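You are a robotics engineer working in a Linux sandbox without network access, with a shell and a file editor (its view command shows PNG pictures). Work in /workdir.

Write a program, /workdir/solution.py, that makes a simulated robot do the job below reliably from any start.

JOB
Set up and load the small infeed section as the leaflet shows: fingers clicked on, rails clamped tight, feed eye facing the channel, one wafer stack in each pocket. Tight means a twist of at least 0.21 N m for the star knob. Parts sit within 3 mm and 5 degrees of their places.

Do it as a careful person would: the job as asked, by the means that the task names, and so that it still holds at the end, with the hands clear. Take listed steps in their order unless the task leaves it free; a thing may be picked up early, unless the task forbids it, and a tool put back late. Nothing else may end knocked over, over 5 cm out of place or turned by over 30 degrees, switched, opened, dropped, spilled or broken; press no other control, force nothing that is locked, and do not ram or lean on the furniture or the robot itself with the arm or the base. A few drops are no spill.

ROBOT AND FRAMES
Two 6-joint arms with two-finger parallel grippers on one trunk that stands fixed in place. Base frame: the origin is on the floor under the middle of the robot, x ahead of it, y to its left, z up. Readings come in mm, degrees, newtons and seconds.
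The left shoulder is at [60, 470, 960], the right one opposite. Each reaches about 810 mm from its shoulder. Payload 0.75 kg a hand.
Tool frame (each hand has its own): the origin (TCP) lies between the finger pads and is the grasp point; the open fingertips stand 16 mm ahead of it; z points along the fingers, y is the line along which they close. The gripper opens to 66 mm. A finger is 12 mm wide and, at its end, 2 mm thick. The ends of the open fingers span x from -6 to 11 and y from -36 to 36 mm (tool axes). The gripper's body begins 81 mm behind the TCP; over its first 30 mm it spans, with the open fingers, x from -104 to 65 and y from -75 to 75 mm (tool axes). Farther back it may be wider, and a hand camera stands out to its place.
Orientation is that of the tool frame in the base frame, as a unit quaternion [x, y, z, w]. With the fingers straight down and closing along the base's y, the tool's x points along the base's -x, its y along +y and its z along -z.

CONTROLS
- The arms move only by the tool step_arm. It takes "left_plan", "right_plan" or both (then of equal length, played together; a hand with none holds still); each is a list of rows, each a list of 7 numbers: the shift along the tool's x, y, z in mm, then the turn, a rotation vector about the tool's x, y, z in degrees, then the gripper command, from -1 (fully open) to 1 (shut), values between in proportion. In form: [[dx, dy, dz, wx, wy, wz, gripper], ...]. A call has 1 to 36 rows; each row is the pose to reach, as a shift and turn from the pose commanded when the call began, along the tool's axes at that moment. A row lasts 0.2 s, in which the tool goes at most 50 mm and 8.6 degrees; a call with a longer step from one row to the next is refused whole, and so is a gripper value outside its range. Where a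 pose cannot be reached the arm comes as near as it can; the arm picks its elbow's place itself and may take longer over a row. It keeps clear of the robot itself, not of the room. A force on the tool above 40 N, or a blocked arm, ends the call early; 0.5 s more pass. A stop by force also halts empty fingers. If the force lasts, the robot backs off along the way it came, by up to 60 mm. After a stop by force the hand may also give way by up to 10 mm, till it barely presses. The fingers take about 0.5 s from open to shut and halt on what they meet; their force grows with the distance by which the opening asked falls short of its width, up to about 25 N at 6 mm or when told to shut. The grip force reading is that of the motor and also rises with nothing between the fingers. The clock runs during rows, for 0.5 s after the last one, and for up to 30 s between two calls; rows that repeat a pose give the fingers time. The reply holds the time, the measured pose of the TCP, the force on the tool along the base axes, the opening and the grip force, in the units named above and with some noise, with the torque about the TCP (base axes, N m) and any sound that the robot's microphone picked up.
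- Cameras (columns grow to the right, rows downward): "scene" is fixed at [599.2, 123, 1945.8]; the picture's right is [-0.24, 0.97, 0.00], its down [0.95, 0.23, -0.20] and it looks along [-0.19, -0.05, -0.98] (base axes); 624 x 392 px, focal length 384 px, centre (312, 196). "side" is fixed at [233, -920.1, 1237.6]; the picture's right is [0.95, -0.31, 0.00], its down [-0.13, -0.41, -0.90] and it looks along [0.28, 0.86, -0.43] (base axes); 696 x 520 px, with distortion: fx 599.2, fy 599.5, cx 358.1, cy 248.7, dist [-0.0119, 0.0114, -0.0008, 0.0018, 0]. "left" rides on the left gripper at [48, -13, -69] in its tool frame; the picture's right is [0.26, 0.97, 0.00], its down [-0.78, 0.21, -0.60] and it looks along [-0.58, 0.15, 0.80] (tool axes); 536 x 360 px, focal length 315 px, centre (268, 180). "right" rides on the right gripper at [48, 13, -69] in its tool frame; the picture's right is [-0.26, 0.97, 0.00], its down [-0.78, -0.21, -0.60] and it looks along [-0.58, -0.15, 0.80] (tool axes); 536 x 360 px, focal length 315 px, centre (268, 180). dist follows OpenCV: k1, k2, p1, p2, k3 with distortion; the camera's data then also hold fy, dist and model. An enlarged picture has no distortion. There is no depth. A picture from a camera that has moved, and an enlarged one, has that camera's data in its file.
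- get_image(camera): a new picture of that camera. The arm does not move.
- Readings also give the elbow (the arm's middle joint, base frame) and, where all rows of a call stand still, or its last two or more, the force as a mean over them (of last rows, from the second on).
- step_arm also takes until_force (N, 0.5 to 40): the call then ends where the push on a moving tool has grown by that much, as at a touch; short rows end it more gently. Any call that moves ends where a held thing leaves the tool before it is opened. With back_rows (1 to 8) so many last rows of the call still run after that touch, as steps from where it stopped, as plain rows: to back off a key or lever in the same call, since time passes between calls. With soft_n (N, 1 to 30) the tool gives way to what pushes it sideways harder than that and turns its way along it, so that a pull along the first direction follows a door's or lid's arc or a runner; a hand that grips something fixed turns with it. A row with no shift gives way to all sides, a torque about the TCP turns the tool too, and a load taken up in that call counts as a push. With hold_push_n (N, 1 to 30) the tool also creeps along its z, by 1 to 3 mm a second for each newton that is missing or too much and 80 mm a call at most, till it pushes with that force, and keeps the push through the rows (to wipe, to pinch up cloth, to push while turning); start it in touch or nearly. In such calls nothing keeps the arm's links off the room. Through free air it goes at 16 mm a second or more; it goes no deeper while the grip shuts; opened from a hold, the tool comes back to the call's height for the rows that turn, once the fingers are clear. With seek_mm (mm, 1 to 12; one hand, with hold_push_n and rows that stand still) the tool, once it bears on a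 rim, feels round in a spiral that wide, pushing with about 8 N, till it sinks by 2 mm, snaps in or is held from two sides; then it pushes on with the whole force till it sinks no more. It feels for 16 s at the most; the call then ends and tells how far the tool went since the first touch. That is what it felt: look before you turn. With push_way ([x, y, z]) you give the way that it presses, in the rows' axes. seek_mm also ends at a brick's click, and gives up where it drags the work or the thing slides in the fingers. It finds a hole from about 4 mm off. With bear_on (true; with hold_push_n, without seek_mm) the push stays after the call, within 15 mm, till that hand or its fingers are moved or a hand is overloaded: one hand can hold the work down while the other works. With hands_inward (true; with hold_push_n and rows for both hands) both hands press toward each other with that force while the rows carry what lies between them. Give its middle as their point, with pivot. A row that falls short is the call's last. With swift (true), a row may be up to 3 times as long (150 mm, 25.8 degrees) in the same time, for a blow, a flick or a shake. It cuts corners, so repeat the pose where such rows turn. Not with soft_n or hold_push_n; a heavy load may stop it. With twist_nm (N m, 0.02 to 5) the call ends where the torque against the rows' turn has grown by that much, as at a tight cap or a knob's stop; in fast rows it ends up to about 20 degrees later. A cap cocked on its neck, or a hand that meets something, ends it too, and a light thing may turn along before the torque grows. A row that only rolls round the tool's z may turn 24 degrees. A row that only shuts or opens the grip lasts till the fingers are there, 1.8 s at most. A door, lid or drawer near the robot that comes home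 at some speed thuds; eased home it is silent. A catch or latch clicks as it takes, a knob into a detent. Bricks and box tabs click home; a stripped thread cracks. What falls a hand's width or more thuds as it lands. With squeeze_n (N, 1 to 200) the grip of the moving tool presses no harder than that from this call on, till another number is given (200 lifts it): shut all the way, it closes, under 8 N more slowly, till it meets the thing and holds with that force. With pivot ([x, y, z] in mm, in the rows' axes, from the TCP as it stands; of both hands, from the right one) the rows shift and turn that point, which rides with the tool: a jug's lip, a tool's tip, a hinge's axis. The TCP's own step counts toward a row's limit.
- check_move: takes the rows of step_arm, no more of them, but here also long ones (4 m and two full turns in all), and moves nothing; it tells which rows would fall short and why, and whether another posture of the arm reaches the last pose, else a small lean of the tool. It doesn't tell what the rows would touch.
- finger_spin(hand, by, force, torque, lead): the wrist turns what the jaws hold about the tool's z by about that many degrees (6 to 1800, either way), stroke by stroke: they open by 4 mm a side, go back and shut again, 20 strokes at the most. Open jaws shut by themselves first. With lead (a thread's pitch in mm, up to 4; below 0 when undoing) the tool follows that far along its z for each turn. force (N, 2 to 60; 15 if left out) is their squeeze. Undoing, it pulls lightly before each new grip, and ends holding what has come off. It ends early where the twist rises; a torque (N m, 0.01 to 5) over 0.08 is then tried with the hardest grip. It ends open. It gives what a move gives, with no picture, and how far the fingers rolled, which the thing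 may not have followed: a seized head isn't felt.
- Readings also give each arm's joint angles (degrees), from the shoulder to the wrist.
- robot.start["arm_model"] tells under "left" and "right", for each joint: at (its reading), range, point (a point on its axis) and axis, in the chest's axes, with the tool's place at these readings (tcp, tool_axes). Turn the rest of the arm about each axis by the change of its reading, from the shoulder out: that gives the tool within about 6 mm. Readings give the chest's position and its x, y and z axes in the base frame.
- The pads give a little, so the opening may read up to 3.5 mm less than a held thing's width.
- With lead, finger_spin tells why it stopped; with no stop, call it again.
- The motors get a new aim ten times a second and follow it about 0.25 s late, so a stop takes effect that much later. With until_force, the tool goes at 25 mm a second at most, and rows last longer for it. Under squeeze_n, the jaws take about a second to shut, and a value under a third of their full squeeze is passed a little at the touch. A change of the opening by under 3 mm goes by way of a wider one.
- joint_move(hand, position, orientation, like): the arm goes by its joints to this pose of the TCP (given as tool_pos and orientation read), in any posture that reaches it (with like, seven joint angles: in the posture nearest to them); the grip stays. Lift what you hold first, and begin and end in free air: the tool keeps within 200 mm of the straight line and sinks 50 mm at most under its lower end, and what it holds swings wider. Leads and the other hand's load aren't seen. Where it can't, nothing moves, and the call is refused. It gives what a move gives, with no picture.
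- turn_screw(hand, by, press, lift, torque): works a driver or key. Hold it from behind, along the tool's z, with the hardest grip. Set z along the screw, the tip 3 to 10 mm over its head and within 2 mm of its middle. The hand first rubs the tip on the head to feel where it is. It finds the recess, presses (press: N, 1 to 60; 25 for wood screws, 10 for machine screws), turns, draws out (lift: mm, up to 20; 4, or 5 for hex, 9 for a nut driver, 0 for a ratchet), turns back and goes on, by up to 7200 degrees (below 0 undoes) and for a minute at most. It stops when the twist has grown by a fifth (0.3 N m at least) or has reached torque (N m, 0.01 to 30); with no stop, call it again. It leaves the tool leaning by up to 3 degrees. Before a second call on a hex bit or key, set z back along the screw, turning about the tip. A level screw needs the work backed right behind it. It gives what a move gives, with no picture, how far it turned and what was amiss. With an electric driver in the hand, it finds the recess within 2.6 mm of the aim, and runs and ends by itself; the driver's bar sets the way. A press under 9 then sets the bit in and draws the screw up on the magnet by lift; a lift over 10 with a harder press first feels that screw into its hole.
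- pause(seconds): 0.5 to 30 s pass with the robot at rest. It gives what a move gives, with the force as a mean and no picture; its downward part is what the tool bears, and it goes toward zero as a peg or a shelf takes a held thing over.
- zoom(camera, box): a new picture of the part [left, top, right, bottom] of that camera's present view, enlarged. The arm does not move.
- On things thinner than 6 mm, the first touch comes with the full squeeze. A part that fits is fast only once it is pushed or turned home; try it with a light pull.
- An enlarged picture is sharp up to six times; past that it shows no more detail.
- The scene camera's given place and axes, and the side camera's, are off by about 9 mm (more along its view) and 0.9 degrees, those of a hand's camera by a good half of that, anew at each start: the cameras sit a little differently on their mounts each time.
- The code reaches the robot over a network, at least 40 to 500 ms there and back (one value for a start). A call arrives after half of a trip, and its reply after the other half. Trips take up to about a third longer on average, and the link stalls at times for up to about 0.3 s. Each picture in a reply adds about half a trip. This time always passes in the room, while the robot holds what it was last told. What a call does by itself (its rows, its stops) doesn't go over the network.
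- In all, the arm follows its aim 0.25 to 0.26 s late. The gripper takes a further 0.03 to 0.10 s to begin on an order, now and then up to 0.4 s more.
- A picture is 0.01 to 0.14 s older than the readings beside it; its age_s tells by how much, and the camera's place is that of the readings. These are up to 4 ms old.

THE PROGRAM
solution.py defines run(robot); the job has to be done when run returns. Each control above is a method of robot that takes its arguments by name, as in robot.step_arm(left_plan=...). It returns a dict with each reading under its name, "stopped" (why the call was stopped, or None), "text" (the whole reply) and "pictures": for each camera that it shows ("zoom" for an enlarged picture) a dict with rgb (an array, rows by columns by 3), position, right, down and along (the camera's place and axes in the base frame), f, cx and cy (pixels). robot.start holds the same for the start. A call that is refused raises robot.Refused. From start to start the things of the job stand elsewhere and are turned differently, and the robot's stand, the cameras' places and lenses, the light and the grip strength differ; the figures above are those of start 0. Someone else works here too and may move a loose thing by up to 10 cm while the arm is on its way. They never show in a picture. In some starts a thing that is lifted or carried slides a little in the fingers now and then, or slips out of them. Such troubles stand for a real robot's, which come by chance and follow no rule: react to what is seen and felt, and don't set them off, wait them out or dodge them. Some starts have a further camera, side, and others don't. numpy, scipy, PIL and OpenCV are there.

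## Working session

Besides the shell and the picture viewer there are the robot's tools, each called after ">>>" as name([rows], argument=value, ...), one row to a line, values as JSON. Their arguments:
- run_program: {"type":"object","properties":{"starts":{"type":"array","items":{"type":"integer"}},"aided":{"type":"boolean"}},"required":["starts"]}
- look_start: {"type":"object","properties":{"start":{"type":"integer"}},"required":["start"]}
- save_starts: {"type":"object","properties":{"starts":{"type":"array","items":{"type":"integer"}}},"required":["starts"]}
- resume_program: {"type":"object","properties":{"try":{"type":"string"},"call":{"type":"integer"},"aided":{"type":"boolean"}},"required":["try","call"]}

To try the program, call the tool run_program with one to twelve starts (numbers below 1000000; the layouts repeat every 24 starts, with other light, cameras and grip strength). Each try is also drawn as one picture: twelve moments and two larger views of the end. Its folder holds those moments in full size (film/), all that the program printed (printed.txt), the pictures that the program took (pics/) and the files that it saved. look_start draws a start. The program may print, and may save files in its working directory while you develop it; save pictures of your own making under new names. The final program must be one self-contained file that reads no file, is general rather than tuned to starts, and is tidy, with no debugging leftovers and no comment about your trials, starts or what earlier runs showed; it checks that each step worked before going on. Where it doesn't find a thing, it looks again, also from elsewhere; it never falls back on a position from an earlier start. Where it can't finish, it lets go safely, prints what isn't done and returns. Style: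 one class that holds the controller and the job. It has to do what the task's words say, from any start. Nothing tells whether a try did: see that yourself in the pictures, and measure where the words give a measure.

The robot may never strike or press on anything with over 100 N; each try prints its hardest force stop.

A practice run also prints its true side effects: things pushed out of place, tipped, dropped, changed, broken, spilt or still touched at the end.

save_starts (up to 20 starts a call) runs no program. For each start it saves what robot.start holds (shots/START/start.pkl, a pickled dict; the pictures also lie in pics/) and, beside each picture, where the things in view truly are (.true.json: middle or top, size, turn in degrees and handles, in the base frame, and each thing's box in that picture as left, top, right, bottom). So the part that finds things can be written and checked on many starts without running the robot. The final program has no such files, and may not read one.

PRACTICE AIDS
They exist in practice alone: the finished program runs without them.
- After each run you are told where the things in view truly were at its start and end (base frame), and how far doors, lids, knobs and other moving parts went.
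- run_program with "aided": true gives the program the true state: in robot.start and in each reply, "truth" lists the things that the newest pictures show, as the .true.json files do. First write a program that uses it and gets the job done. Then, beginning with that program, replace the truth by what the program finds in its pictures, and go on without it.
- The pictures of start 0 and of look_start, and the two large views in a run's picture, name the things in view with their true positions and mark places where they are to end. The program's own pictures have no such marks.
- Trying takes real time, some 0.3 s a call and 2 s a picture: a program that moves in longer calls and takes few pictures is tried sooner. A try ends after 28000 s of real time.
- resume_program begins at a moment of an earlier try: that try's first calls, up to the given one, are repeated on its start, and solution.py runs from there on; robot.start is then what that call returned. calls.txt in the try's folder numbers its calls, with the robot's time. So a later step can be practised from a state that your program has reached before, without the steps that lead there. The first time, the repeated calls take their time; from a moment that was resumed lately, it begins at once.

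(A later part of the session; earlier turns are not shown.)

```bash
cd /workdir && cat src/e1_survey.py src/e2_choosing.py
```

```text
    # ------------------------------------------------------------------------ finding the things

    def things(self, *without):
        """All that is known to stand about, in base axes."""
        parts = [part for part in self.parts if not any(part is other for other in without)]
        return joined(PLATFORM, placed(BED, self.bed), self.leaflet,
                      *(placed(part.kind.shape, part.pose) for part in parts))

    def loose(self, kind):
        return [part for part in self.parts if part.kind is kind and part.place is None]

    def missing(self, kind):
        return len(kind.places) - sum(part.kind is kind for part in self.parts)

    def find_bed(self):
        """Finds the bed, calibrates both arms on it, and gives the views that were taken."""
        for camera, swing in (("scene", 0), ("scene", -80), ("left", 45), ("right", 45)):
            for arm in self.arms:
                self.rest(arm, swing)
            view = view_of(self.robot.get_image(camera=camera)["pictures"][camera])
            view.pose = view.read
            self.bed = self.bed_guess = rough_bed(view)
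            self.sightings, self.doubt = [], np.diag(self.error_sizes ** 2)
            for arm in self.arms:
                arm.errors, arm.resting = np.zeros(24), swing <= 0
            views = []
            for arm in self.arms:
                self.leaflet = placed(LEAFLET_ROOM, self.bed)
                self.ground = ground_of(joined(self.things(), PARTS_ROOM))
                views += self.calibrate(arm)
            if len(views) == 12 and np.median([seen.misfit for seen in self.sightings]) < 30:
                for view in views:
                    view.pose = self.tool(view.arm, view.joints) @ self.mount(view.arm)
                    self.sight_table(view)
                return views
        raise RuntimeError("the infeed bed was not found")

    def tour(self, targets, away, points, facing, worth):
        """Goes from view to view, each time to that which shows most of the points still worth a look."""
        choices, shows, visited = [], [], []
        for arm in self.arms:
            self.set_jaws([arm], 66, 0)
            view = copy.copy(arm.wide)
            view.covered = silhouette(view, jaw_bodies(66), inverse(self.mount(arm)), 3.0)
            cv2.rectangle(view.covered, (0, 0), tuple(view.size.tolist()), 1, 36)
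            bodies = joined(PLATFORM, placed(BED_BULK, self.bed)).planes
            for pose in (pose for target in targets for pose in self.viewpoints(arm, target, away)):
                view.pose = pose @ self.mount(arm)
                rays = view.pose[:3, 3] - points
                choices.append((arm, pose))
                shows.append(shown(view, points, bodies) * ramp(np.linalg.norm(rays, axis=1) / away, 1.9, 1.4)
                             * ramp((unit(rays) * facing).sum(1), 0.3, 0.75))
        while choices:
            gains = [(show @ worth) * (0.3 if is_near(pose, visited) else 1) * (0.6 if arm.resting else 1)
                     / (1 + abs(joints_for(arm.name, pose) - arm.joints).max() / 400) * self.dice.uniform(0.9, 1)
                     for show, (arm, pose) in zip(shows, choices)]
            (arm, pose), show = choices.pop(np.argmax(gains)), shows.pop(np.argmax(gains))
            visited.append(pose)
            worth = worth * (1 - 0.85 * show)
            self.travel(arm, pose)
            view = self.look(arm)
            self.sight_bed(view)
            view.pose = self.tool(arm) @ self.mount(arm)
            yield view

    def find_leaflet(self, views):
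        """Finds the leaflet, which the hands have to keep clear of, in all views so far and a few more."""
        points = grid(apply(self.bed, [170, 0, 40]), (40, 300), 40).reshape(-1, 3)
        targets = apply(self.bed, [[150, y, 40] for y in (-150, 0, 150)])
        spots = grid(apply(self.bed, [240, 0, 4]), (110, 160), 6).reshape(-1, 3)
        bed = placed(BED_BULK, self.bed)
        for count, view in enumerate(self.tour(targets, 400, points, unit(UP - [1, 0, 0]), np.ones(len(points)))):
            views.append(view)
            if count % 2 == 0:
                continue
            for each in views:
                each.hue = each.arm.hue
                each.covered |= silhouette(each, bed.corners, inverse(each.pose), 3.0)
            pose = likely_poses([(v, fresh_colour(v, LEAFLET, bed), ()) for v in views], LEAFLET, spots, slack=6)[0][1]
            fits = [refine(v, LEAFLET.shape, inverse(v.pose) @ pose, spread(3, 1)) for v in views]
            if sum(fit.support * fit.count for fit in fits) > 0.55 * sum(fit.count for fit in fits) + 20:
                self.leaflet = placed(LEAFLET_STAND, pose)
                return
            if count > 4:
                self.leaflet = placed(LEAFLET_ROOM, self.bed @ shift(x=60))
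                return

    def screens(self, view, part, things):
        """The bodies that may hide some of the part, in the camera's axes."""
        return [planes @ view.pose for planes in things.planes
                if hidden(part.pose[None, :3, 3], view.pose[:3, 3], [planes - [0, 0, 0, part.kind.radius + 8]])[0]]

    def locate(self, arm, part):
        """Fits the part anew in an enlarged picture; tells whether it was there."""
        kind, things = part.kind, self.things(part)
        at = part.pose[:3, 3]
        if kind is RAIL:
            marks = apply(part.pose, np.outer([-225, -195, -156, 156, 195, 225], [1, 0, 0]))
            seen = apply(inverse(self.tool(arm) @ self.mount(arm)), marks)
            at = marks[np.argmax(unit(seen)[:, 2] ** 3 / np.linalg.norm(seen, axis=1))]
        view = self.look(arm, at, 90 if kind.radius < 30 else 170)
        fresh, screens = fresh_colour(view, kind, things), self.screens(view, part, things)
        guesses = [part.pose]
        if kind is not RAIL and part.place is None:
            spots = grid([*at[:2], apply(part.pose, kind.points)[:, 2].min()], 9, 1.5).reshape(-1, 3)
            guesses += [pose for _, pose in likely_poses([(view, fresh, screens)], kind, spots, part.fallen)[:4]]
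        fits = []
        for guess in guesses:
            upright = pose_of([0, 0, 0], inverse(guess))
            doubt = spread((3, 3, 2), (6, 6, 8), upright) if part.fallen else spread((3, 3, 0.6), (0.3, 0.3, 8), upright)
            if kind is RAIL:
                doubt = spread((4, 3, 0.6), (0.3, 0.1, 0.8)) * (9 if part.fallen else 1)
            elif kind is KNOB and part.place is not None:
                doubt = spread((0.6, 0.6, 3), (0.5, 0.5, 14))
            elif kind.clicks and part.place is not None:
                doubt = spread((0.7, 0.7, 2), 2, shift(z=-kind.rests[0][2, 3]))
            guess = inverse(view.pose) @ guess
            fit = (refine(view, kind.shape, guess, doubt, screens=screens, reach=2.5 * view.f / abs(guess[2, 3]))
                   if fits else search(view, kind.shape, guess, doubt, screens))
            fits.append(judge(view, kind, fresh, fit, screens))
        best = max(fits, key=lambda fit: fit.merit + 0.04 * (fit is fits[0]))
        plain = kind is RAIL or shown(view, apply(view.pose @ best.pose, kind.points), things.planes).mean() > 0.4
        if best.merit < (0.4 if part.merit else 0.62 if plain else 1):
            return False
        part.merit = best.merit
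        part.pose = nearest([view.pose @ best.pose @ flip for flip in kind.looks], part.pose)
        if kind is EYE:
            turn_eye(view, part, things)
        return True

    def scan(self, view, middle, half, fallen):
        """Forgets the loose parts that the view shows to be gone, and notes the missing ones that it shows."""
        for part in [part for part in self.parts if part.place is None]:
            points = apply(part.pose, 0.5 * part.kind.points)
            points = points[shown(view, points, self.things(part).planes)]
            bare = lookup(tints(view)["table"], pixels(view, apply(inverse(view.pose), points)))
            if bare.sum() > 0.6 * len(part.kind.points):
                self.forget(part)
        for kind in (RAIL, STACK, EYE, KNOB, FINGER):
            things = self.things()
            fresh = fresh_colour(view, kind, things)
            groups = np.array_split(grid(self.bed[:3, 3] - [195, 0, 0], (100, 200), 5).reshape(-1, 3), 4)
            if kind is not RAIL:
                groups = patches(view, kind, fresh, grid(middle, half, 2))[:20] if self.missing(kind) else []
            for spots in groups:
                if not self.missing(kind):
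                    break
                part = SimpleNamespace(kind=kind, pose=shift(*spots.mean(0)), place=None, fallen=fallen, merit=0.0,
                                       sure=False, votes=np.zeros(4), trouble=0, doubt=0.0, turned=0.0, fast=False)
                sight = view, fresh, self.screens(view, part, things)
                score, part.pose = likely_poses([sight], kind, spots, fallen, 4.5 if kind is RAIL else 2.0)[0]
                if score > 0.3 and not clashes(part, things) and self.locate(view.arm, part):
                    self.parts.append(part)
                    things = self.things()
                    fresh = fresh_colour(view, kind, things)

    def forget(self, part):
        self.parts = [other for other in self.parts if other is not part]

    def lose(self, part):
        self.forget(part)
        self.lost.append(part.pose[:3, 3])

    def views_round(self, part):
        points = apply(part.pose, part.kind.points)
        targets = apply(part.pose, [[-156, 0, 0], [156, 0, 0]] if part.kind is RAIL else [[0, 0, 0]])
        return itertools.islice(self.tour(targets, 200, points, UP, np.ones(len(points))), 2)

    def confirm(self):
        """Takes another look at each part that was not plain to see, and keeps it only if it is at the same spot."""
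        for part in self.parts:
            if not part.sure and part.merit < 0.82 and part.kind is not RAIL:
                spot = part.pose[:3, 3]
                if not any(self.locate(view.arm, part) and part.merit > 0.6 and np.linalg.norm(part.pose[:3, 3] - spot) < 5
                           for view in self.views_round(part)) or clashes(part, self.things(part)):
                    self.forget(part)
            part.sure = True

    def survey(self, near=None, fallen=False):
        """Looks for the missing parts, round the point `near` or else all over the table."""
        if near is None:
            middle, half, away, most = self.bed[:3, 3] - [20, 0, 0], np.array([290, 600]), 330, 18
            targets = grid(middle, (170, 440), 145).reshape(-1, 3)
        else:
            middle, half, away, most = np.array([*near[:2], TABLE]), np.array([150, 150]), 250, 4
            targets = np.r_[[middle], ring(70, TABLE, middle, 4)]
        self.ground = ground_of(joined(self.things(), PARTS_ROOM))
        points = grid(middle, half - 20, 25).reshape(-1, 3)
        worth = under(self.ground[..., 0], points) < TABLE + 60
        worth = worth * np.exp(-0.7 * (((points - middle)[:, :2] / half) ** 2).sum(1))
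        for view in itertools.islice(self.tour(targets, away, points, UP, worth), most):
            self.scan(view, middle, half + (0 if near is None else 100), fallen)
            if not any(map(self.missing, KINDS)):
                self.confirm()
            if not any(map(self.missing, KINDS)):
                return
        self.confirm()

    def find_lens(self, part):
        """Looks at the eye's wide faces until it is plain which of them has the lens."""
        points = np.concatenate([apply(part.pose @ flip, LENS) for flip in FLIPS[::3]])
        facing = np.repeat([part.pose[:3, 0], -part.pose[:3, 0]], len(LENS), axis=0)
        self.ground = ground_of(self.things())
        views = self.tour([part.pose[:3, 3]], 230, points, facing, np.ones(len(points)))
        for _ in range(4):
            if part.votes[0] > 0.5 or (not part.fallen and part.votes[0] - part.votes[3] > 0.3):
                return
            view = next(views, None)
            if view:
                self.locate(view.arm, part)

    # ------------------------------------------------------------------------ choosing what to do

    def open_places(self, kind):
        taken = [part.place for part in self.parts if part.kind is kind]
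        return [place for place in range(len(kind.places)) if place not in taken]

    def ways(self, kind, pose, grips):
        """The costs and tool poses, by arm and grip, of holding a part that has this pose."""
        costs, tools = zip(*(holds(arm, self.ground, kind, pose, grips) for arm in self.arms))
        return SimpleNamespace(costs=np.array(costs), tools=np.array(tools), place=None)

    def ways_at(self, kind, place, grips):
        """Likewise for a part in its place. There a knob is to be turned, and a far eye may go on leaning."""
        pose = self.bed @ kind.places[place]
        ways = self.ways(kind, pose, grips)
        if kind is KNOB:
            ways.angles, ways.tools = map(np.array, zip(*(strokes(arm, self.ground, pose, grips) for arm in self.arms)))
            ways.costs = 250 / (ways.angles + 1)
        for (k, arm), angle in itertools.product(enumerate(self.arms), range(15) if kind is EYE else ()):
            costs, tools = holds(arm, self.ground, kind, shift(z=kind.seat) @ leaned(pose, arm.name, angle), grips)
            better = costs + 3 + 0.6 * angle < ways.costs[k]
            ways.costs[k, better] = costs[better] + 3 + 0.6 * angle
            ways.tools[k, better] = shift(z=-kind.seat) @ tools[better]
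        ways.costs[:, len(kind.grips):], ways.place = np.inf, place
        return ways

    def stops(self, kind, grips, near, count, fallen=False):
        """Ways to set a part down in the open, on the table or on the bare deck."""
        spots = grid(self.bed[:3, 3] - [100, 0, 0], (150, 470), 10).reshape(-1, 3)
        spots = np.r_[spots[spots[:, 0] > self.front], apply(self.bed, grid([-42, 0, DECK], (0, 240), 10)[0])]
        yaws = range(0, 360, 15) if fallen or kind is EYE else kind.yaws
        return [self.ways(kind, shift(*spot) @ turn("z", yaw) @ rest, grips)
                for spot in free_spots(self.ground, kind, spots, near, count)
                for rest in (kind.rests if fallen else kind.rests[:1]) for yaw in yaws]

    def awkwardness(self, part, things):
        self.ground = ground_of(things)
        if part.kind is RAIL:
            return max(cost for cost, _ in self.rail_grips([part.pose]))
        return self.ways(part.kind, part.pose, part.kind.grips + part.kind.rough_grips).costs.min()

    def obstacle(self, part):
        """The loose part, if there is one, that keeps the hands from this one."""
        cost = self.awkwardness(part, self.things(part))
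        for other in self.parts if cost > 15 else ():
            if (other.place is None and other.kind is not RAIL
                    and np.linalg.norm((other.pose - part.pose)[:3, 3]) < 150 + part.kind.radius
                    and self.awkwardness(part, self.things(part, other)) < cost - 8
                    and self.awkwardness(other, self.things(other)) < cost - 8):
                return other
        return None

    def choose(self, kind):
        """The next place to fill, and the loose part that suits it best with the other places in mind."""
        parts, places = self.loose(kind), self.open_places(kind)
        if kind is RAIL:
            return min(parts, key=lambda rail: self.awkwardness(rail, self.things(rail)) + 5 * rail.trouble), places[0]
        self.ground = ground_of(self.things())
        ends = [self.ways_at(kind, place, kind.grips).costs for place in places]
        table = np.zeros((len(places), len(parts)))
        for k, part in enumerate(parts):
            self.ground = ground_of(self.things(part))
            start = self.ways(kind, part.pose, kind.grips).costs
            table[:, k] = [min((start + end).min(), start.min() + end.min() + DETOUR_COST, HOPELESS) for end in ends]
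            table[0, k] += min(start.min(), HOPELESS) + 5 * part.trouble
            table[:, k] -= [9 * HOPELESS * (distance(pose_of(part.pose[:3, 3], place), place) < 30)
                            for place in self.bed @ np.array(kind.places)[places]]
        return parts[linear_sum_assignment(table)[1][0]], places[0]

    def route(self, part, place):
        """The first leg of the part's best way to its place or, with no place, to where it is easy to take."""
        kind = part.kind
        self.ground = ground_of(self.things(part))
        rough = self.ways(kind, part.pose, kind.rough_grips).costs.min(0)
        grips = kind.grips + [kind.rough_grips[k] for k in np.argsort(rough)[:8]]
        start = self.ways(kind, part.pose, grips)
        if place is None:
            ends = self.stops(kind, grips, [400, np.sign(part.pose[1, 3]) * 450, TABLE], 2)
            costs = np.array([ways.costs + ways.costs.min() for ways in ends])
        else:
            ends = [self.ways_at(kind, place, grips)]
            if (start.costs + ends[0].costs).min() > start.costs.min() + ends[0].costs.min() + DETOUR_COST:
                ends += self.stops(kind, grips, [380, (self.bed @ kind.places[place])[1, 3] / 3, TABLE], 3)
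                ends += self.stops(kind, grips, [400, part.pose[1, 3], TABLE], 1, part.fallen)
            costs = np.array([ways.costs for ways in ends])
            further = np.r_[0, np.full(len(ends) - 1, np.inf)][:, None, None]
            for _ in range(3):
                further[1:] = DETOUR_COST + (costs[1:] + (costs + further).min(0)).min((1, 2), keepdims=True)
            costs += further
        totals = start.costs + costs
        if totals.min() > HOPELESS:
            raise RuntimeError(f"there is no way to bring the {kind.name} to its place")
        stop, hand, k = np.unravel_index(totals.argmin(), totals.shape)
        part.pose, goal = (ways.tools[hand, k] @ inverse(grips[k].pose) for ways in (start, ends[stop]))
        return SimpleNamespace(arm=self.arms[hand], grip=grips[k], goal=goal, place=ends[stop].place,
                               costs=(start.costs[hand, k], ends[stop].costs[hand, k]))

    def rail_grips(self, poses):
        """For each arm, the cost and the grip of its best way to hold a rail by its own end in all these poses."""
        poses = [nearest([pose @ flip for flip in FLIPS], RAIL.places[0]) for pose in poses]
        choices = []
        for arm, flip in zip(self.arms, FLIPS[::3]):
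            grips = [SimpleNamespace(pose=flip @ g.pose, width=g.width, cost=g.cost) for g in RAIL.grips]
            costs = sum(holds(arm, self.ground, RAIL, pose, grips)[0] for pose in poses)
            costs += 0.3 * holds(arm, self.ground, RAIL, lifted(poses[0], RAIL_LANE), grips)[0]
            choices.append((costs.min(), grips[costs.argmin()]))
        return choices
```

```bash
cd /workdir && cat src/e3_handling.py src/e4_job.py src/f_run.py
```

```text
    # ------------------------------------------------------------------------ taking and letting go

    def holders(self):
        return [arm for arm in self.arms if arm.part]

    def tools_for(self, pose, height=0.0):
        """The goals for the arms at which the held part is so high over this pose."""
        return [(arm, shift(z=height) @ pose @ inverse(arm.hold)) for arm in self.holders()]

    def check_holds(self):
        for arm in self.holders():
            if not is_gripped(arm, arm.part.kind):
                name, arm.part = arm.part.kind.name, None
                self.lost.append((self.tool(arm) @ arm.hold)[:3, 3])
                raise RuntimeError(f"the {name} slipped out of the {arm.name} hand")

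    def open_round(self, arm, pose, width):
        """Lets the jaws open, during the next move, as far round a part as there is room at this pose."""
        costs = pose_costs(arm, self.ground, np.array([shift(z=-5) @ pose] * len(SLACKS)), width + SLACKS, 9)
        self.set_jaws([arm], width + SLACKS[::-1][np.argmin((costs - 0.25 * SLACKS)[::-1])], 0)

    def check_room(self, arm, planned, goal, width):
        """Raises if the goal has become much more awkward than the pose that was planned."""
        before, now = pose_costs(arm, self.ground, np.array([planned, goal]), width + SLACKS[-1], 0.7)
        if now > before + 20:
            raise RuntimeError(f"the {arm.name} hand's grip has to be planned anew")

    def hover(self, arm, part, grip):
        self.ground = ground_of(self.things())
        self.set_jaws([arm], grip.width + 30, 0)
        self.travel(arm, self.raised(arm, part.pose @ grip.pose @ shift(z=-45), 8), alone=part.kind is not RAIL)

    def approach(self, arm, part, grip):
        """Brings the hand before the part and fits that once more, from close by."""
        self.hover(arm, part, grip)
        if self.locate(arm, part):
            return
        if part.kind is not RAIL and any(self.locate(view.arm, part) for view in self.views_round(part)):
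            raise RuntimeError(f"the {part.kind.name} was hard to see")
        self.lose(part)
        raise RuntimeError(f"the {part.kind.name} is no longer where it was")

    def straddle(self, arm, part, grip, planned):
        """Sets the open jaws round the part."""
        goal = part.pose @ grip.pose
        self.ground = ground_of(self.things(part))
        self.check_room(arm, planned @ grip.pose, goal, grip.width)
        self.open_round(arm, goal, grip.width)
        arm.grip, arm.low = grip, True
        for pose, pace, within in ((way_out(goal, 25), 10, (1, 1, 4)), (goal, 6, (0.7, 0.7, 1.5))):
            self.glide([(arm, pose)], pace)
            self.settle([(arm, pose)], within)
        miss = between(goal, self.tool(arm))
        if np.linalg.norm(miss[:3]) > 4 + 2 * shakiness(arm.joints):
            raise RuntimeError(f"the {arm.name} hand did not get round the {part.kind.name}")
        arm.hold = inverse(grip.pose @ nudge(miss * [1, 0, 1, 0, 1, 0]))

    def take(self, part, choices):
        """Grips the part with each of the arms in the way given for it."""
        part.trouble += 1
        for arm, grip in choices:
            planned = part.pose
            self.approach(arm, part, grip)
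            part.pose = nearest(part.pose @ np.array(part.kind.turns), planned)
            self.straddle(arm, part, grip, planned)
        arms = [arm for arm, _ in choices]
        self.set_jaws(arms, 0, 3, squeeze_n=part.kind.squeeze)
        if not all(is_gripped(arm, part.kind) and arm.opening < arm.grip.width + 3 for arm in arms):
            raise RuntimeError(f"a grip on the {part.kind.name} failed")
        self.forget(part)
        for arm in arms:
            arm.part = part

    def sight_held(self, arm):
        """Finds how the part sits in the jaws, where it may have slid."""
        kind, mount = arm.part.kind, self.mount(arm)
        at = [0.85 * arm.grip.pose[0, 3], 0, 0] if kind is RAIL else [0, 0, 0]
        view = self.look(arm, apply(self.tool(arm) @ arm.hold, at), 2.5 * kind.radius)
        view.covered[:] = 0
        screens = [solid(body, drawn=False).planes[0] @ mount for body in jaw_bodies(arm.opening)]
        pad = inverse(arm.hold) @ shift(*PAD)
        firm, slid = (search(view, kind.shape, inverse(mount) @ arm.hold, spread(mm, degrees, pad), screens)
                      for mm, degrees in (((1, 0.5, 1), (1, 1.2, 1.5)), ((4, 0.6, 4), (3, 8, 4))))
        fit = slid if slid.support > firm.support + 0.1 else firm
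        if fit.support < 0.45:
            raise RuntimeError(f"the {kind.name} sits askew in the {arm.name} hand")
        arm.hold = mount @ fit.pose

    def height_over(self, goal):
        return max((self.tool(arm) - tool)[2, 3] for arm, tool in self.tools_for(goal))

    def rub(self, goal, radius):
        """Moves the held part round in a small circle under a light push."""
        offsets = np.r_[ring(radius, 0, count=10), [[0, 0, 0]]] + max(self.height_over(goal) - 5, -1) * UP
        self.follow(*((arm, [self.joints_at(arm, shift(*offset) @ tool) for offset in offsets])
                      for arm, tool in self.tools_for(goal)))

    def lower(self, goal, start, end):
        """Lowers the held part from one height over the goal to another; tells whether it got there."""
        for height in np.linspace(start, end, int((start - end) / 10) + 2)[1:]:
            self.glide(self.tools_for(goal, height), 4)
            for radius in (0.7, 1.6):
                if self.height_over(goal) > height + 2.5:
                    self.rub(goal, radius)
            if self.height_over(goal) > height + 3:
                return False
        return True

    def click(self, arm, tool):
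        """Presses down at this pose, harder by steps, until a part is heard to snap home. The press stays on."""
        for force in (0, 2.5, 5, 8, 12):
            self.play([(arm, self.aims_for(arm, [self.joints_at(arm, tool)] * 3, -force * UP))])
            if self.heard[-1:] in (["snap"], ["click"]):
                return True
        return False

    def release(self, pose, place=None):
        """Lets go of the held part, which then has this pose, and lifts the jaws off it."""
        arms = self.holders()
        part = arms[0].part
        part.pose, part.place, part.fallen = pose, place, part.kind is not STACK and pose[2, 2] < 0.9
        self.parts.append(part)
        for arm in arms:
            arm.part = None
        self.withdraw(arms)

    def withdraw(self, arms):
        for arm in arms:
            self.open_round(arm, self.tool(arm), arm.grip.width)
            arm.low = False
        self.play([(arm, [arm.aim] * 2) for arm in arms])
        self.glide([(arm, way_out(self.tool(arm), 28)) for arm in arms], 7)
        self.ground = ground_of(self.things())

    def carry(self, goal, height):
        """Brings the held part to so high over the goal; a rail goes level, in both hands."""
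        arm = self.holders()[0]
        if arm.part.kind is not RAIL:
            self.travel(*self.tools_for(goal, height)[0])
            return
        lift = shift(z=RAIL_LANE - (self.tool(arm) @ arm.hold @ arm.grip.pose)[2, 3])
        for goals in ([(each, lift @ self.tool(each)) for each in self.arms], self.tools_for(lifted(goal, RAIL_LANE)),
                      self.tools_for(goal, height)):
            if not self.glide(goals, 10):
                raise RuntimeError("a rail is held up")

    def set_down(self, goal):
        self.carry(goal, 12)
        self.lower(goal, 12, -0.5)
        self.release(goal)

    def set_in(self, goal, place):
        """Lines the held part up over its place and sets it in; where it catches, it tries again a little aside."""
        part, on_bed = self.holders()[0].part, inverse(self.bed) @ goal
        kind, planned = part.kind, self.tools_for(goal, part.kind.seat)
        clear = kind.clear + 8 * max(shakiness(self.joints_at(*plan)) for plan in planned)
        self.carry(goal, clear + 4)
        for aside in ((0, 0), (0, 0), (1.1, 0), (-1.1, 0), (0, 1.1), (0, -1.1)):
            for arm in self.holders():
                self.sight_held(arm)
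                self.sight_bed(self.look(arm))
            goal = self.bed @ shift(*aside) @ on_bed
            for (arm, before), (_, tool) in zip(planned, self.tools_for(goal, kind.seat)):
                self.check_room(arm, before, tool, arm.grip.width)
            self.settle(self.tools_for(goal, clear), (1, 1.6, 2.5) if kind is RAIL else (0.5, 0.5, 2))
            self.heard = []
            if self.lower(goal, clear, kind.seat):
                part.fast = self.click(*self.tools_for(goal)[0]) if kind.clicks else kind is not KNOB
                if kind is KNOB:
                    goal = self.start_thread(shift(z=kind.seat) @ goal)
                elif kind is STACK:
                    self.settle(self.tools_for(goal, kind.seat), (2, 1.1, 3.5))
                if part.fast or not kind.clicks or self.height_over(goal) < 5:
                    self.release(goal, place)
                    return
            self.glide(self.tools_for(goal, clear + 4), 6)
        raise RuntimeError(f"the {kind.name} does not go into its place")

    # ------------------------------------------------------------------------ turning the knobs

    def stroke_angle(self, arm, knob, near):
        """The clockwise angle, close to `near`, by which the tool stands turned about the knob."""
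        return near + wrap(-heading((inverse(knob) @ self.tool(arm) @ inverse(arm.grip.pose))[:, 0]) - near)

    def swing(self, arm, knob, start, end, pace, **options):
        """Turns the tool about a knob between two clockwise angles, following its thread; gives the angle reached."""
        angles = np.linspace(start, end, int(abs(end - start) / pace) + 2)[1:]
        path = [self.joints_at(arm, screwed(knob, angle) @ arm.grip.pose) for angle in angles]
        if self.follow((arm, path), swift=bool(pace > 8), **options):
            return end
        return self.stroke_angle(arm, knob, (start + end) / 2)

    def start_thread(self, knob):
        """Gives the knob its first turn on the stud while still holding it; gives its new pose."""
        arm = self.holders()[0]
        angle = np.clip(strokes(arm, self.ground, knob, [arm.grip])[0][0] - NOTCH, NOTCH, 4 * NOTCH)
        arm.part.turned = self.swing(arm, knob, 0, angle, 7, twist_nm=TIGHT)
        return screwed(knob, arm.part.turned)

    def stroke(self, arm, part, zero, span, by, hard):
        """Grips the knob, turns it by up to so many degrees and lets go; the tool keeps within `span` of `zero`."""
        knob, quick = lifted(zero, part.pose[2, 3]), 5.2 / max(abs(arm.grip.pose[2, 0]), 0.26)
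        start = (3 - heading((inverse(knob) @ part.pose)[:, 0])) % NOTCH - 3
        start += NOTCH * max(0, (span - by - start + NOTCH) // (2 * NOTCH))
        knob = knob @ shift(z=THREAD * start / 360)
        self.swing(arm, knob, self.stroke_angle(arm, knob, span / 2), start, quick)
        self.settle([(arm, screwed(knob, start) @ arm.grip.pose)], (1.2, 1.2, 2) if hard else (2, 2, 3.5))
        self.set_jaws([arm], 0 if hard else 25.5, 1, squeeze_n=KNOB.squeeze)
        end = self.swing(arm, knob, start, min(start + by, max(span, start + 15)), 3 if hard else quick,
                         twist_nm=TIGHT if hard else SEATED)
        resisted = "torque" in self.stopped
        part.pose, part.turned = screwed(part.pose, end - start), part.turned + end - start
        self.set_jaws([arm], KNOB_OPENING, 1)
        return resisted

    def tighten(self, part):
        """Runs a knob down by quick, light strokes, then twists it slowly with a hard grip until it twice refuses.

        It refuses when the twist reaches TIGHT, or when it is seen not to have followed, as the jaws slip only above.
        """
        self.ground = ground_of(self.things(part))
        ways = self.ways_at(KNOB, part.place, KNOB.grips)
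        hand, k = np.unravel_index((ways.costs + ways.tools[..., 2, 2]).argmin(), ways.costs.shape)
        arm, grip, span = self.arms[hand], KNOB.grips[k], ways.angles[hand, k]
        zero = ways.tools[hand, k] @ inverse(grip.pose)
        part.pose = nearest(part.pose @ np.array(KNOB.turns), screwed(zero, span / 2))
        self.approach(arm, part, grip)
        self.straddle(arm, part, grip, part.pose)
        refusals = 0
        for _ in range(int(FREE_RUN / max(span, 15)) + 20):
            hard = refusals > 0 or part.turned > FREE_RUN - 1
            refused = self.stroke(arm, part, zero, span, 18 if refusals else 40 if hard else FREE_RUN - part.turned, hard)
            expected = part.pose
            if (hard or refused) and self.locate(arm, part):
                refused |= abs(between(expected, part.pose)[5]) > 7
            refusals = (refusals + (1 if hard else 0.5)) * refused
            if refusals >= 2:
                break
        self.withdraw([arm])
        if refusals < 2 or part.pose[2, 3] > zero[2, 3] + 2.5:
            raise RuntimeError("a knob does not run down tight")
        part.fast = True

    # ------------------------------------------------------------------------ the job

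    def check_place(self, arm, part, grip):
        """Looks at a part that has been set in; if it is not true in its place, it counts as loose again."""
        self.hover(arm, part, grip)
        seen = False
        for viewer in itertools.chain([arm], (view.arm for view in self.views_round(part))):
            if self.locate(viewer, part):
                seen = True
                if is_true(part, self.bed):
                    return
        part.place, part.doubt = None, 0.0
        if not seen:
            self.lose(part)
        raise RuntimeError(f"the {part.kind.name} is not true in its place")

    def press_home(self, part):
        """Presses on a part that has not clicked, or may have come unclipped, with the tips of the shut jaws."""
        self.ground = ground_of(self.things(part))
        grips = presses(part.kind)
        ways = self.ways(part.kind, self.bed @ part.kind.places[part.place], grips)
        hand, k = np.unravel_index(ways.costs.argmin(), ways.costs.shape)
        arm, home = self.arms[hand], ways.tools[hand, k]
        self.check_place(arm, part, grips[k])
        top = home if part.fast else nearest(part.pose @ np.array(part.kind.turns) @ grips[k].pose, home)
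        top = pose_of(top[:3, 3], home)
        self.set_jaws([arm], 0.5)
        self.travel(arm, shift(z=16) @ top)
        self.settle([(arm, shift(z=10) @ top)], (0.8, 0.8, 3))
        self.heard, part.doubt = [], 0.0
        self.glide([(arm, top)], 4)
        snapped = self.click(arm, home)
        self.pops -= snapped and part.fast
        for other in self.parts if self.pops <= 0 else ():
            other.doubt = 0.0
        part.fast |= snapped
        self.glide([(arm, shift(z=25) @ home)], 7)
        if not part.fast:
            part.place = None
            raise RuntimeError(f"the {part.kind.name} does not click")

    def move(self, part, place=None):
        """Brings a part to its place, setting it down on the way where the grip or the hand has to change."""
        for _ in range(4):
            if part.kind is EYE:
                self.find_lens(part)
            leg = self.route(part, place)
            self.take(part, [(leg.arm, leg.grip)])
            if leg.place is not None:
                self.set_in(leg.goal, place)
                self.check_place(leg.arm, part, leg.grip)
                return
            self.set_down(leg.goal)
            if place is None:
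                self.approach(leg.arm, part, leg.grip)
                return
        raise RuntimeError(f"the {part.kind.name} gets no nearer to its place")

    def mount_rail(self, part, place):
        goal = self.bed @ RAIL.places[place]
        part.pose = nearest([part.pose @ flip for flip in FLIPS], goal)
        self.ground = ground_of(self.things(part))
        costs, grips = zip(*self.rail_grips([part.pose, goal]))
        if max(costs) > HOPELESS:
            raise RuntimeError("there is no way to bring the rail to its place")
        for arm in self.arms:
            self.rest(arm)
        self.take(part, list(zip(self.arms, grips)))
        self.set_in(goal, place)
        for arm in self.arms:
            self.check_place(arm, part, arm.grip)

    def clear_ahead(self):
        """Fetches those parts into the open that would be hard to reach once the bed is built up."""
        bare = built = self.things(*self.parts)
        for kind in KINDS:
            built = joined(built, *(placed(kind.shape, self.bed @ place) for place in kind.places))
            for part in self.loose(kind) if kind is not RAIL else ():
                cost = self.awkwardness(part, built)
                if cost > 12 and self.awkwardness(part, bare) < cost - 5:
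                    self.move(self.obstacle(part) or part)
                    return True
        return False

    def find_missing(self):
        while any(map(self.missing, KINDS)):
            near = self.lost.pop() if self.lost else None
            self.survey(near, fallen=True)
            if near is None and any(map(self.missing, KINDS)):
                raise RuntimeError("not all parts are to be found")
        self.lost = []

    def recover(self):
        """Frees the hands after a mishap; what they still hold is set down in the open."""
        arms = self.holders()
        if arms and arms[0].part.kind is RAIL:
            self.set_down(arms[0].part.pose)
        elif arms:
            arm, hand = arms[0], int(arms[0] is self.arms[1])
            self.ground = ground_of(self.things())
            stops = self.stops(arm.part.kind, [arm.grip], [380, self.tool(arm)[1, 3], TABLE], 4, arm.part.fallen)
            best = min(stops, key=lambda ways: ways.costs[hand, 0])
            self.set_down(best.tools[hand, 0] @ inverse(arm.grip.pose))
        for arm in self.arms:
            if arm.low:
                self.withdraw([arm])

    def slack(self):
        """The parts that are in their places but not known to be fast."""
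        return [part for part in self.parts if part.place is not None and (part.doubt or not part.fast)]

    def undone(self):
        return ([f"{len(self.open_places(kind))} x {kind.name} not in place" for kind in KINDS if self.open_places(kind)]
                + [f"1 x {part.kind.name} not fast" for part in self.slack()])

    def advance(self):
        """Does the next step of the leaflet."""
        self.recover()
        self.find_missing()
        self.cleared = self.cleared or not self.clear_ahead()
        if not self.cleared:
            return
        if self.slack():
            part = max(self.slack(), key=lambda part: part.doubt)
            (self.tighten if part.kind is KNOB else self.press_home)(part)
        else:
            part, place = self.choose(next(filter(self.open_places, KINDS)))
            other = self.obstacle(part)
            if other:
                self.move(other)
            elif part.kind is RAIL:
                self.mount_rail(part, place)
            else:
                self.move(part, place)

    def prepare(self):
        self.find_leaflet(self.find_bed())
        self.survey()
        self.front = min([self.bed[0, 3] - 150, *(part.pose[0, 3] for part in self.parts)])

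    def work(self):
        """Goes on step by step; after three mishaps in a row it looks for all loose parts afresh."""
        mishaps = in_a_row = 0
        while self.undone() and mishaps < 40 and in_a_row < 12:
            try:
                self.advance()
                in_a_row = 0
            except (RuntimeError, self.robot.Refused) as mishap:
                print("Trying again:", mishap)
                mishaps, in_a_row = mishaps + 1, in_a_row + 1
                if in_a_row % 3 == 0:
                    self.parts, self.lost = [part for part in self.parts if part.place is not None], []

    def finish(self):
        """Sets down what the hands may still hold and takes them clear of the work."""
        for step in (self.recover, *(functools.partial(self.rest, arm) for arm in self.arms)):
            try:
                step()
            except (RuntimeError, self.robot.Refused) as mishap:
                print("While clearing the hands:", mishap)


def run(robot):
    job = Infeed(robot)
    try:
        job.prepare()
        job.work()
    except (RuntimeError, robot.Refused) as mishap:
        print("Stopped:", mishap)
    finally:
        job.finish()
    print("Not done: " + "; ".join(job.undone()) if job.undone() else "The infeed section is set up and loaded.")
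```

```bash
cd /workdir && cat dev/debug.py dev/log.py dev/full.py dev/x4.py dev/t35.py dev/t29.py dev/t32.py; ls runs | tail -20
```

```text
import pickle, time, traceback
np.set_printoptions(precision=2, suppress=True, linewidth=220)
_out = open('out.txt', 'w')
import builtins
def P(*a): builtins.print(*a, file=_out, flush=True)
def draw(view, fits, scale=1):
    im = cv2.resize(view.rgb.astype(np.uint8), None, fx=scale, fy=scale, interpolation=cv2.INTER_CUBIC)
    for fit in fits:
        if not fit.count: continue
        uv = (pixels(view, apply(fit.pose, fit.points)) + .5) * scale - .5
        for p, m in zip(uv, fit.met): cv2.circle(im, (int(p[0] * 16), int(p[1] * 16)), 16, (0, 255, 0) if m else (255, 0, 255), -1, cv2.LINE_AA, 4)
    return im
def slim(view, **kw):
    return dict(rgb=view.rgb.astype(np.uint8), f=view.f, cx=view.centre[0] + .5, cy=view.centre[1] + .5, position=view.read[:3, 3], right=view.read[:3, 0], down=view.read[:3, 1], along=view.read[:3, 2],
                pose=view.pose, covered=np.packbits(view.covered > 0), hand=view.arm.name if view.arm else None, joints=getattr(view, 'joints', None), **kw)
def extra(reply):
    return [l for l in reply['text'].split('\n') if not l.startswith(('left_', 'right_', 'chest', 'time_s')) and 'joints allow' not in l and not l.startswith('stops so far')]
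class Timed:
    def __init__(s, r): s.r = r; s.start = r.start; s.Refused = r.Refused; s.t = {}; s.n = 0; s.truth = r.start.get('truth'); s.t0 = time.time()
    def __getattr__(s, name):
        def f(**kw):
            t = time.time(); s.n += 1; out = getattr(s.r, name)(**kw); e = s.t.setdefault(name, [0, 0]); e[0] += 1; e[1] += time.time() - t
            if name in ('get_image', 'zoom'): s.truth = out.get('truth')
            return out
        return f
    def report(s): return {k: (n, round(t)) for k, (n, t) in s.t.items()}, round(time.time() - s.t0), round(time.process_time())
def checkpoint(s, tag):
    for a in s.arms:
        if a.wide: a.wide = SimpleNamespace(size=a.wide.size, f=a.wide.f, centre=a.wide.centre)
    pickle.dump({k: v for k, v in s.__dict__.items() if k not in ('robot', 'data')}, open(f'cp_{s.robot.n}.pkl', 'wb')); P('CHECKPOINT', tag, s.robot.n, s.reply['time_s'])
def restore(s, path):
    s.__dict__.update(pickle.load(open(path, 'rb'))); s.robot.n = int(path.split('_')[-1][:-4])
    s.__dict__.setdefault('lost', [])
    for p in s.parts + [a.part for a in s.arms if a.part]: p.kind = {k.name: k for k in KINDS}[p.kind.name]; [p.__dict__.setdefault(*kv) for kv in dict(doubt=0., merit=1., sure=True, fast=p.place is not None and (p.kind is not KNOB or p.__dict__.get("tight"))).items()]
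    for a in s.arms: a.__dict__.setdefault('low', False)
def resume(s):
    import glob
    for f in sorted(glob.glob('/workdir/runs/*/out.txt'))[::-1]:
        for l in open(f):
            if l.startswith('CHECKPOINT') and abs(float(l.split()[-1]) - s.robot.start['time_s']) < 4:
                p = f.replace('out.txt', 'cp_%s.pkl' % l.split()[-2]); r = pickle.load(open(p, 'rb'))['reply']
                if all(np.abs(np.subtract(r[h + '_tool_pos'], s.robot.start[h + '_tool_pos'])).max() < 3 for h in HANDS): restore(s, p); P('RESUMED', p); return p
    raise Exception('no checkpoint at %s' % s.robot.start['time_s'])
def side(s, p, tag, mag=6, cam='side'):
    if not hasattr(s, 'fixed_' + cam): v = view_of(s.robot.get_image(camera=cam)['pictures'][cam]); setattr(s, 'fixed_' + cam, SimpleNamespace(size=v.size, f=v.f, centre=v.centre, read=v.read))
    v = getattr(s, 'fixed_' + cam); h = v.size / 2 / mag; m = np.clip(pixels(v, apply(inverse(v.read), p)), h, v.size - h)
    im = s.robot.zoom(camera=cam, box=np.r_[m - h, m + h].astype(int).tolist())['pictures']['zoom']['rgb']; save(tag, im)
_count = [0]
def save(tag, im): _count[0] += 1; cv2.imwrite(f'v{_count[0]:03d}_{tag}.jpg', np.asarray(im, np.uint8)[..., ::-1])
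def state(s, arm, tag, ref=None):
    r = s.reply; n = arm.name; T = s.tool(arm)
    P(' ', tag, r['time_s'], 'pos', T[:3, 3] - (0 if ref is None else ref[:3, 3]), '' if ref is None else between(ref, T)[3:], 'F', r[n + '_force'], 'T', r[n + '_torque'], 'op', r[n + '_opening'], r[n + '_gripper_force'], r['stopped'] or '', extra(r) or '')
def near(s, p):
    t = min(s.robot.truth or [dict(centre=[0, 0, 0], yaw=0, tilt=0, name='')], key=lambda t: np.linalg.norm(np.array(t['centre']) - p)); return t['name'][-6:], t['centre'], t['yaw'], t['tilt']

_last = {}
_judge, _search = judge, search
def judge(view, kind, fresh, fit, screens):
    _judge(view, kind, fresh, fit, screens); _last.setdefault('fits', []).append(fit); _last['view'] = view; return fit
def search(view, *a, **k):
    fit = _search(view, *a, **k); _last.setdefault('found', []).append(fit); _last['found'] = _last['found'][-4:]; _last['sview'] = view; return fit
def print(*a, **k):
    import builtins
    builtins.print(*a, **k) if 'file' in k else P('#### PRINT', *a)
def pstr(T): return '%s yaw %.1f tilt %.1f' % (T[:3, 3].round(1), heading(T[:, 0]), angle_between(T[:3, 2], UP))
def tstr(T): return 'tilt %.0f head %.0f' % (angle_between(T[:3, 2], -UP), heading(-T[:, 0]))
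def vs_truth(s, kind, T):
    ts = [t for t in s.robot.truth or [] if kind.name in t['name']]
    if not ts: return ''
    t = min(ts, key=lambda t: np.linalg.norm(t['centre'] - T[:3, 3])); d = T[:3, 3] - t['centre']
    return '' if np.linalg.norm(d) > 40 else 'TRUE d %s %.1f t%s' % (d.round(1), wrap(heading(T[:, 0]) - t['yaw'], 360 / 7 if kind is KNOB else 180), t['tilt'])
class Logged(Infeed):
    data = []; keep = False
    def t(s): return '[%d %.0f]' % (s.robot.n, s.reply['time_s'])
    def note(s, reply):
        super().note(reply)
        if reply is not s.robot.start and extra(reply): P('   !', s.t(), [x[:150] for x in extra(reply)])
    def locate(s, arm, part, *a):
        _last['fits'] = []; before = part.pose; was = part.merit; ok = super().locate(arm, part, *a); fit = max(_last['fits'], key=lambda f: f.merit); v = _last['view']
        save(part.kind.name + ('' if part.place is None else '_pl') + ('' if ok else '_no'), draw(v, [fit])); s.data.append(slim(v, what='zoom', kind=part.kind.name, guess=before, ok=ok, n=_count[0], hue=v.hue, seen=was, place=part.place, fallen=part.fallen, bed=s.bed, parts=[(p.kind.name, p.pose) for p in s.parts if p is not part]))
        P('   locate v%03d' % _count[0], arm.name[0], part.kind.name, ok, 'merit %.2f sup %.2f n %d' % (fit.merit, fit.support, fit.count), pstr(part.pose), 'moved', (part.pose - before)[:3, 3].round(1), vs_truth(s, part.kind, part.pose), part.votes if part.kind is EYE else '',
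          '' if part.place is None else 'OFF ' + pstr(inverse(s.bed @ part.kind.places[part.place]) @ part.pose)); return ok
    def scan(s, view, *a):
        t = time.process_time(); s.data.append(slim(view, what='wide', hue=view.hue, n=_count[0] + 1, bed=s.bed, parts=[(p.kind.name, p.pose) for p in s.parts])); save('wide', view.rgb); n = _count[0]; super().scan(view, *a)
        P('  scan v%03d' % n, s.t(), view.arm.name, view.pose[:3, 3].round(), 'missing', [s.missing(k) for k in KINDS], 'cpu %.1f' % (time.process_time() - t))
    def route(s, part, place):
        g = super().route(part, place); P(' ROUTE', s.t(), part.kind.name, part.pose[:3, 3].round(), g.arm.name, tstr(part.pose @ g.grip.pose), 'w %.1f' % g.grip.width, apply(g.grip.pose, PAD).round(), '->', g.place, g.goal[:3, 3].round(), tstr(g.goal @ g.grip.pose), np.array(g.costs)); return g
    def take(s, part, choices):
        try: super().take(part, choices)
        finally: P('  take', s.t(), [(a.opening, s.reply[a.name + '_gripper_force'], between(part.pose @ g.pose, s.tool(a)).round(1)) for a, g in choices])
    def sight_held(s, arm):
        H = arm.hold; _last['found'] = []
        try: super().sight_held(arm)
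        finally:
            v = _last['sview']; save('held', draw(v, _last['found'][:1])); s.data.append(slim(v, what='held', kind=arm.part.kind.name, n=_count[0], hold=H, mount=s.mount(arm), opening=arm.opening, hue=v.hue))
            P('   held v%03d' % _count[0], arm.opening, *['%.2f %s' % (f.support, between(shift(*PAD), s.mount(arm) @ f.pose @ inverse(H) @ shift(*PAD)).round(1)) for f in _last['found']], vs_truth(s, arm.part.kind, s.tool(arm) @ arm.hold))
    def sight_bed(s, view):
        a = view.arm; T0 = inverse(s.bed) @ s.tool(a); ok = super().sight_bed(view)
        if a.part:
            f = _last['found'][-1]; save('bed', draw(view, [f])); P('   bed v%03d' % _count[0], ok, '%.2f %d' % (f.support, f.count), 'local', (inverse(f.pose) @ inverse(s.mount(a)) - T0)[:3, 3], 'learnt', (inverse(s.bed) @ s.tool(a) - T0)[:3, 3])
        return ok
    def off(s, goal): return [((s.tool(a) - T)[:3, 3].round(1), s.reply[a.name + '_force'][2]) for a, T in s.tools_for(goal)]
    def lower(s, goal, *a):
        b = s.off(goal); ok = super().lower(goal, *a); P('  lower', s.t(), ok, *b, '->', *s.off(goal)); return ok
    def rub(s, goal, r):
        b = s.off(goal); super().rub(goal, r); P('   rub', r, *b, '->', *s.off(goal))
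    def withdraw(s, arms):
        b = [a.opening for a in arms]; super().withdraw(arms); P('   withdraw', s.t(), b, [(round(33 * (1 - a.jaws), 1), a.opening) for a in arms])
    def click(s, arm, tool):
        n = s.robot.n; ok = super().click(arm, tool); P('  click', s.t(), ok, s.robot.n - n, (s.tool(arm) - tool)[:3, 3].round(1), s.reply[arm.name + '_force'], 'pops', s.pops); return ok
    def swing(s, arm, knob, start, end, pace, **o):
        r = super().swing(arm, knob, start, end, pace, **o)
        if o: P('   swing', s.t(), '%.0f..%.0f -> %.0f pace %.1f z %.1f' % (start, end, r, pace, knob[2, 3] - s.bed[2, 3]), (s.tool(arm) - screwed(knob, r) @ arm.grip.pose)[:3, 3].round(1), arm.opening, s.reply[arm.name + '_gripper_force'], s.reply[arm.name + '_torque'][2])
        return r
    def advance(s):
        checkpoint(s, s.undone()); super().advance()
    def prepare(s):
        super().prepare(); P('bed', s.t(), pstr(s.bed), 'leaflet', s.leaflet.corners[0][:2].mean(0) - s.bed[:3, 3], [a.errors[:6] for a in s.arms])
    def dump(s):
        pickle.dump(dict(data=s.data, bed=s.bed, leaflet=s.leaflet, errors=[a.errors for a in s.arms], parts=[(p.kind.name, p.pose) for p in s.parts]), open('data.pkl', 'wb')); P(s.robot.report(), s.t())

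class Full(Logged):
    def open_places(s, kind): return [] if kind is EYE and s.bed[0, 3] > 590 and SKIP_EYE else super().open_places(kind)
SKIP_EYE = True
def run(robot):
    s = Full(Timed(robot)); P(time.strftime('%X'))
    try:
        if robot.start['time_s'] > 1: resume(s)
        else: s.prepare()
        s.work(); s.finish()
    except Exception: P(traceback.format_exc())
    s.dump(); P(time.strftime('%X'), s.undone())

class X(Logged):
    def open_places(s, kind): return [] if kind.name in ("knob", "stack") else super().open_places(kind)
    def advance(s):
        s.count = getattr(s, 'count', 0) + 1
        if s.count > 8: raise Exception('enough')
        super().advance()
def run(robot):
    s = X(Timed(robot)); resume(s)
    try: s.work()
    except Exception: P(traceback.format_exc())
    s.dump()
exec(open('/workdir/dev/t32.py').read().split("\nif __name__")[0])
s=from_cp(last_cp('028_start0')); bed0=s.bed
for dx,dy in ((-10,-5),(-5,-3),(0,0),(2,2),(4,3),(6,4),(8,4),(0,9)):
    s.bed=shift(dx,dy)@bed0
    s.ground=ground_of(joined(placed(BED,s.bed),*(placed(k.shape,s.bed@p) for k in (FINGER,RAIL,KNOB) for p in k.places)))
    t=time.time(); w=s.ways_at(EYE,0,EYE.grips); h,k=np.unravel_index(w.costs.argmin(),w.costs.shape); g=EYE.grips[k]; T=w.tools[h,k]; arm=s.arms[h]; G=T@inverse(g.pose)
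    print('D %.1f'%np.linalg.norm((apply(s.bed,POST)-shoulder(arm.name))[:2]),arm.name,w.costs.min().round(1),g.cost,gname(g),'lean %.0f'%angle_between(G[:3,2],UP),s.joints_at(arm,shift(z=3.5)@T).round(1),lack(s.ground,apply(T,hand_points(arm.name,g.width+6))).round(),'%.1fs'%(time.time()-t))
exec(open('/workdir/dev/load.py').read())
def from_cp(p):
    s=Infeed(SimpleNamespace(start=pickle.load(open('/workdir/shots/0/start.pkl','rb')))); s.robot=SimpleNamespace(n=0); restore(s,p); return s
if __name__=='__main__':
    s=from_cp('runs/021_start1/cp_422.pkl')
    part=min(s.loose(STACK),key=lambda p:np.linalg.norm(p.pose[:2,3]-[498,-342])); g=s.route(part,1); T=g.goal@g.grip.pose
    print(apply(g.grip.pose,PAD),g.costs,T)
    for dz in (0,2):
        for dy in (0,1): print(dz,dy,pose_costs(g.arm,s.ground,np.array([shift(0,dy,dz)@T]*3),52+SLACKS))
exec(open('/workdir/dev/t29.py').read().split("if __name__")[0])
def last_cp(d): return max(glob.glob(f'/workdir/runs/{d}/cp_*.pkl'),key=lambda f:int(f.split('_')[-1][:-4]))
def gname(g): return 'x%.0f tilt %.0f head %.0f'%(apply(g.pose,PAD)[0],angle_between(g.pose[:3,2],-UP),heading(-g.pose[:,0]))
if __name__=='__main__':
  for d in ('028_start0','028_start9'):
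    s=from_cp(last_cp(d)); print(d,s.bed[:3,3],[a.errors[:6] for a in s.arms])
    for part in s.loose(RAIL):
        for place in s.open_places(RAIL):
            ch=s.rail_grips(part,place); print(part.pose[:3,3],heading(part.pose[:,0]),place,[(round(c,1),gname(g)) for c,g in ch])
            for arm,flip in zip(s.arms,FLIPS[::3]):
                grips=[SimpleNamespace(pose=flip@g.pose,width=g.width,cost=g.cost) for g in RAIL.grips]
                for T in (part.pose,s.bed@RAIL.places[place]):
                    c=holds(arm,s.ground,RAIL,T,grips)[0]; g=grips[c.argmin()]; print('    ',arm.name,c.min().round(1),gname(g),s.joints_at(arm,T@g.pose).round())
  s=from_cp('runs/028_start9/cp_319.pkl'); part=min(s.loose(RAIL),key=lambda r:sum(c for c,_ in s.rail_grips(r,0))); ch=s.rail_grips(part,0)
  for arm,(c,g) in zip(s.arms,ch):
    T=s.bed@RAIL.places[0]@g.pose; print(gname(g),c,s.joints_at(arm,T).round())
    for op in (46,50,54):
        pts=apply(T,hand_points(arm.name,op)); print(op,[min((pts@pl[:,:3].T+pl[:,3]).max(1).min() for pl in placed(p.kind.shape,p.pose).planes).round(1) for p in s.parts if p.kind is FINGER],pose_costs(arm,s.ground,np.array([shift(z=-5)@T]),op,9))
020_start0
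021_start1
021_start15
021_start7
022_start7
023_start7
024_start1
025_start1
026_start1
027_start1
028_start0
028_start10
028_start12
028_start17
028_start2
028_start3
028_start6
028_start9
029_start0
030_start0
```

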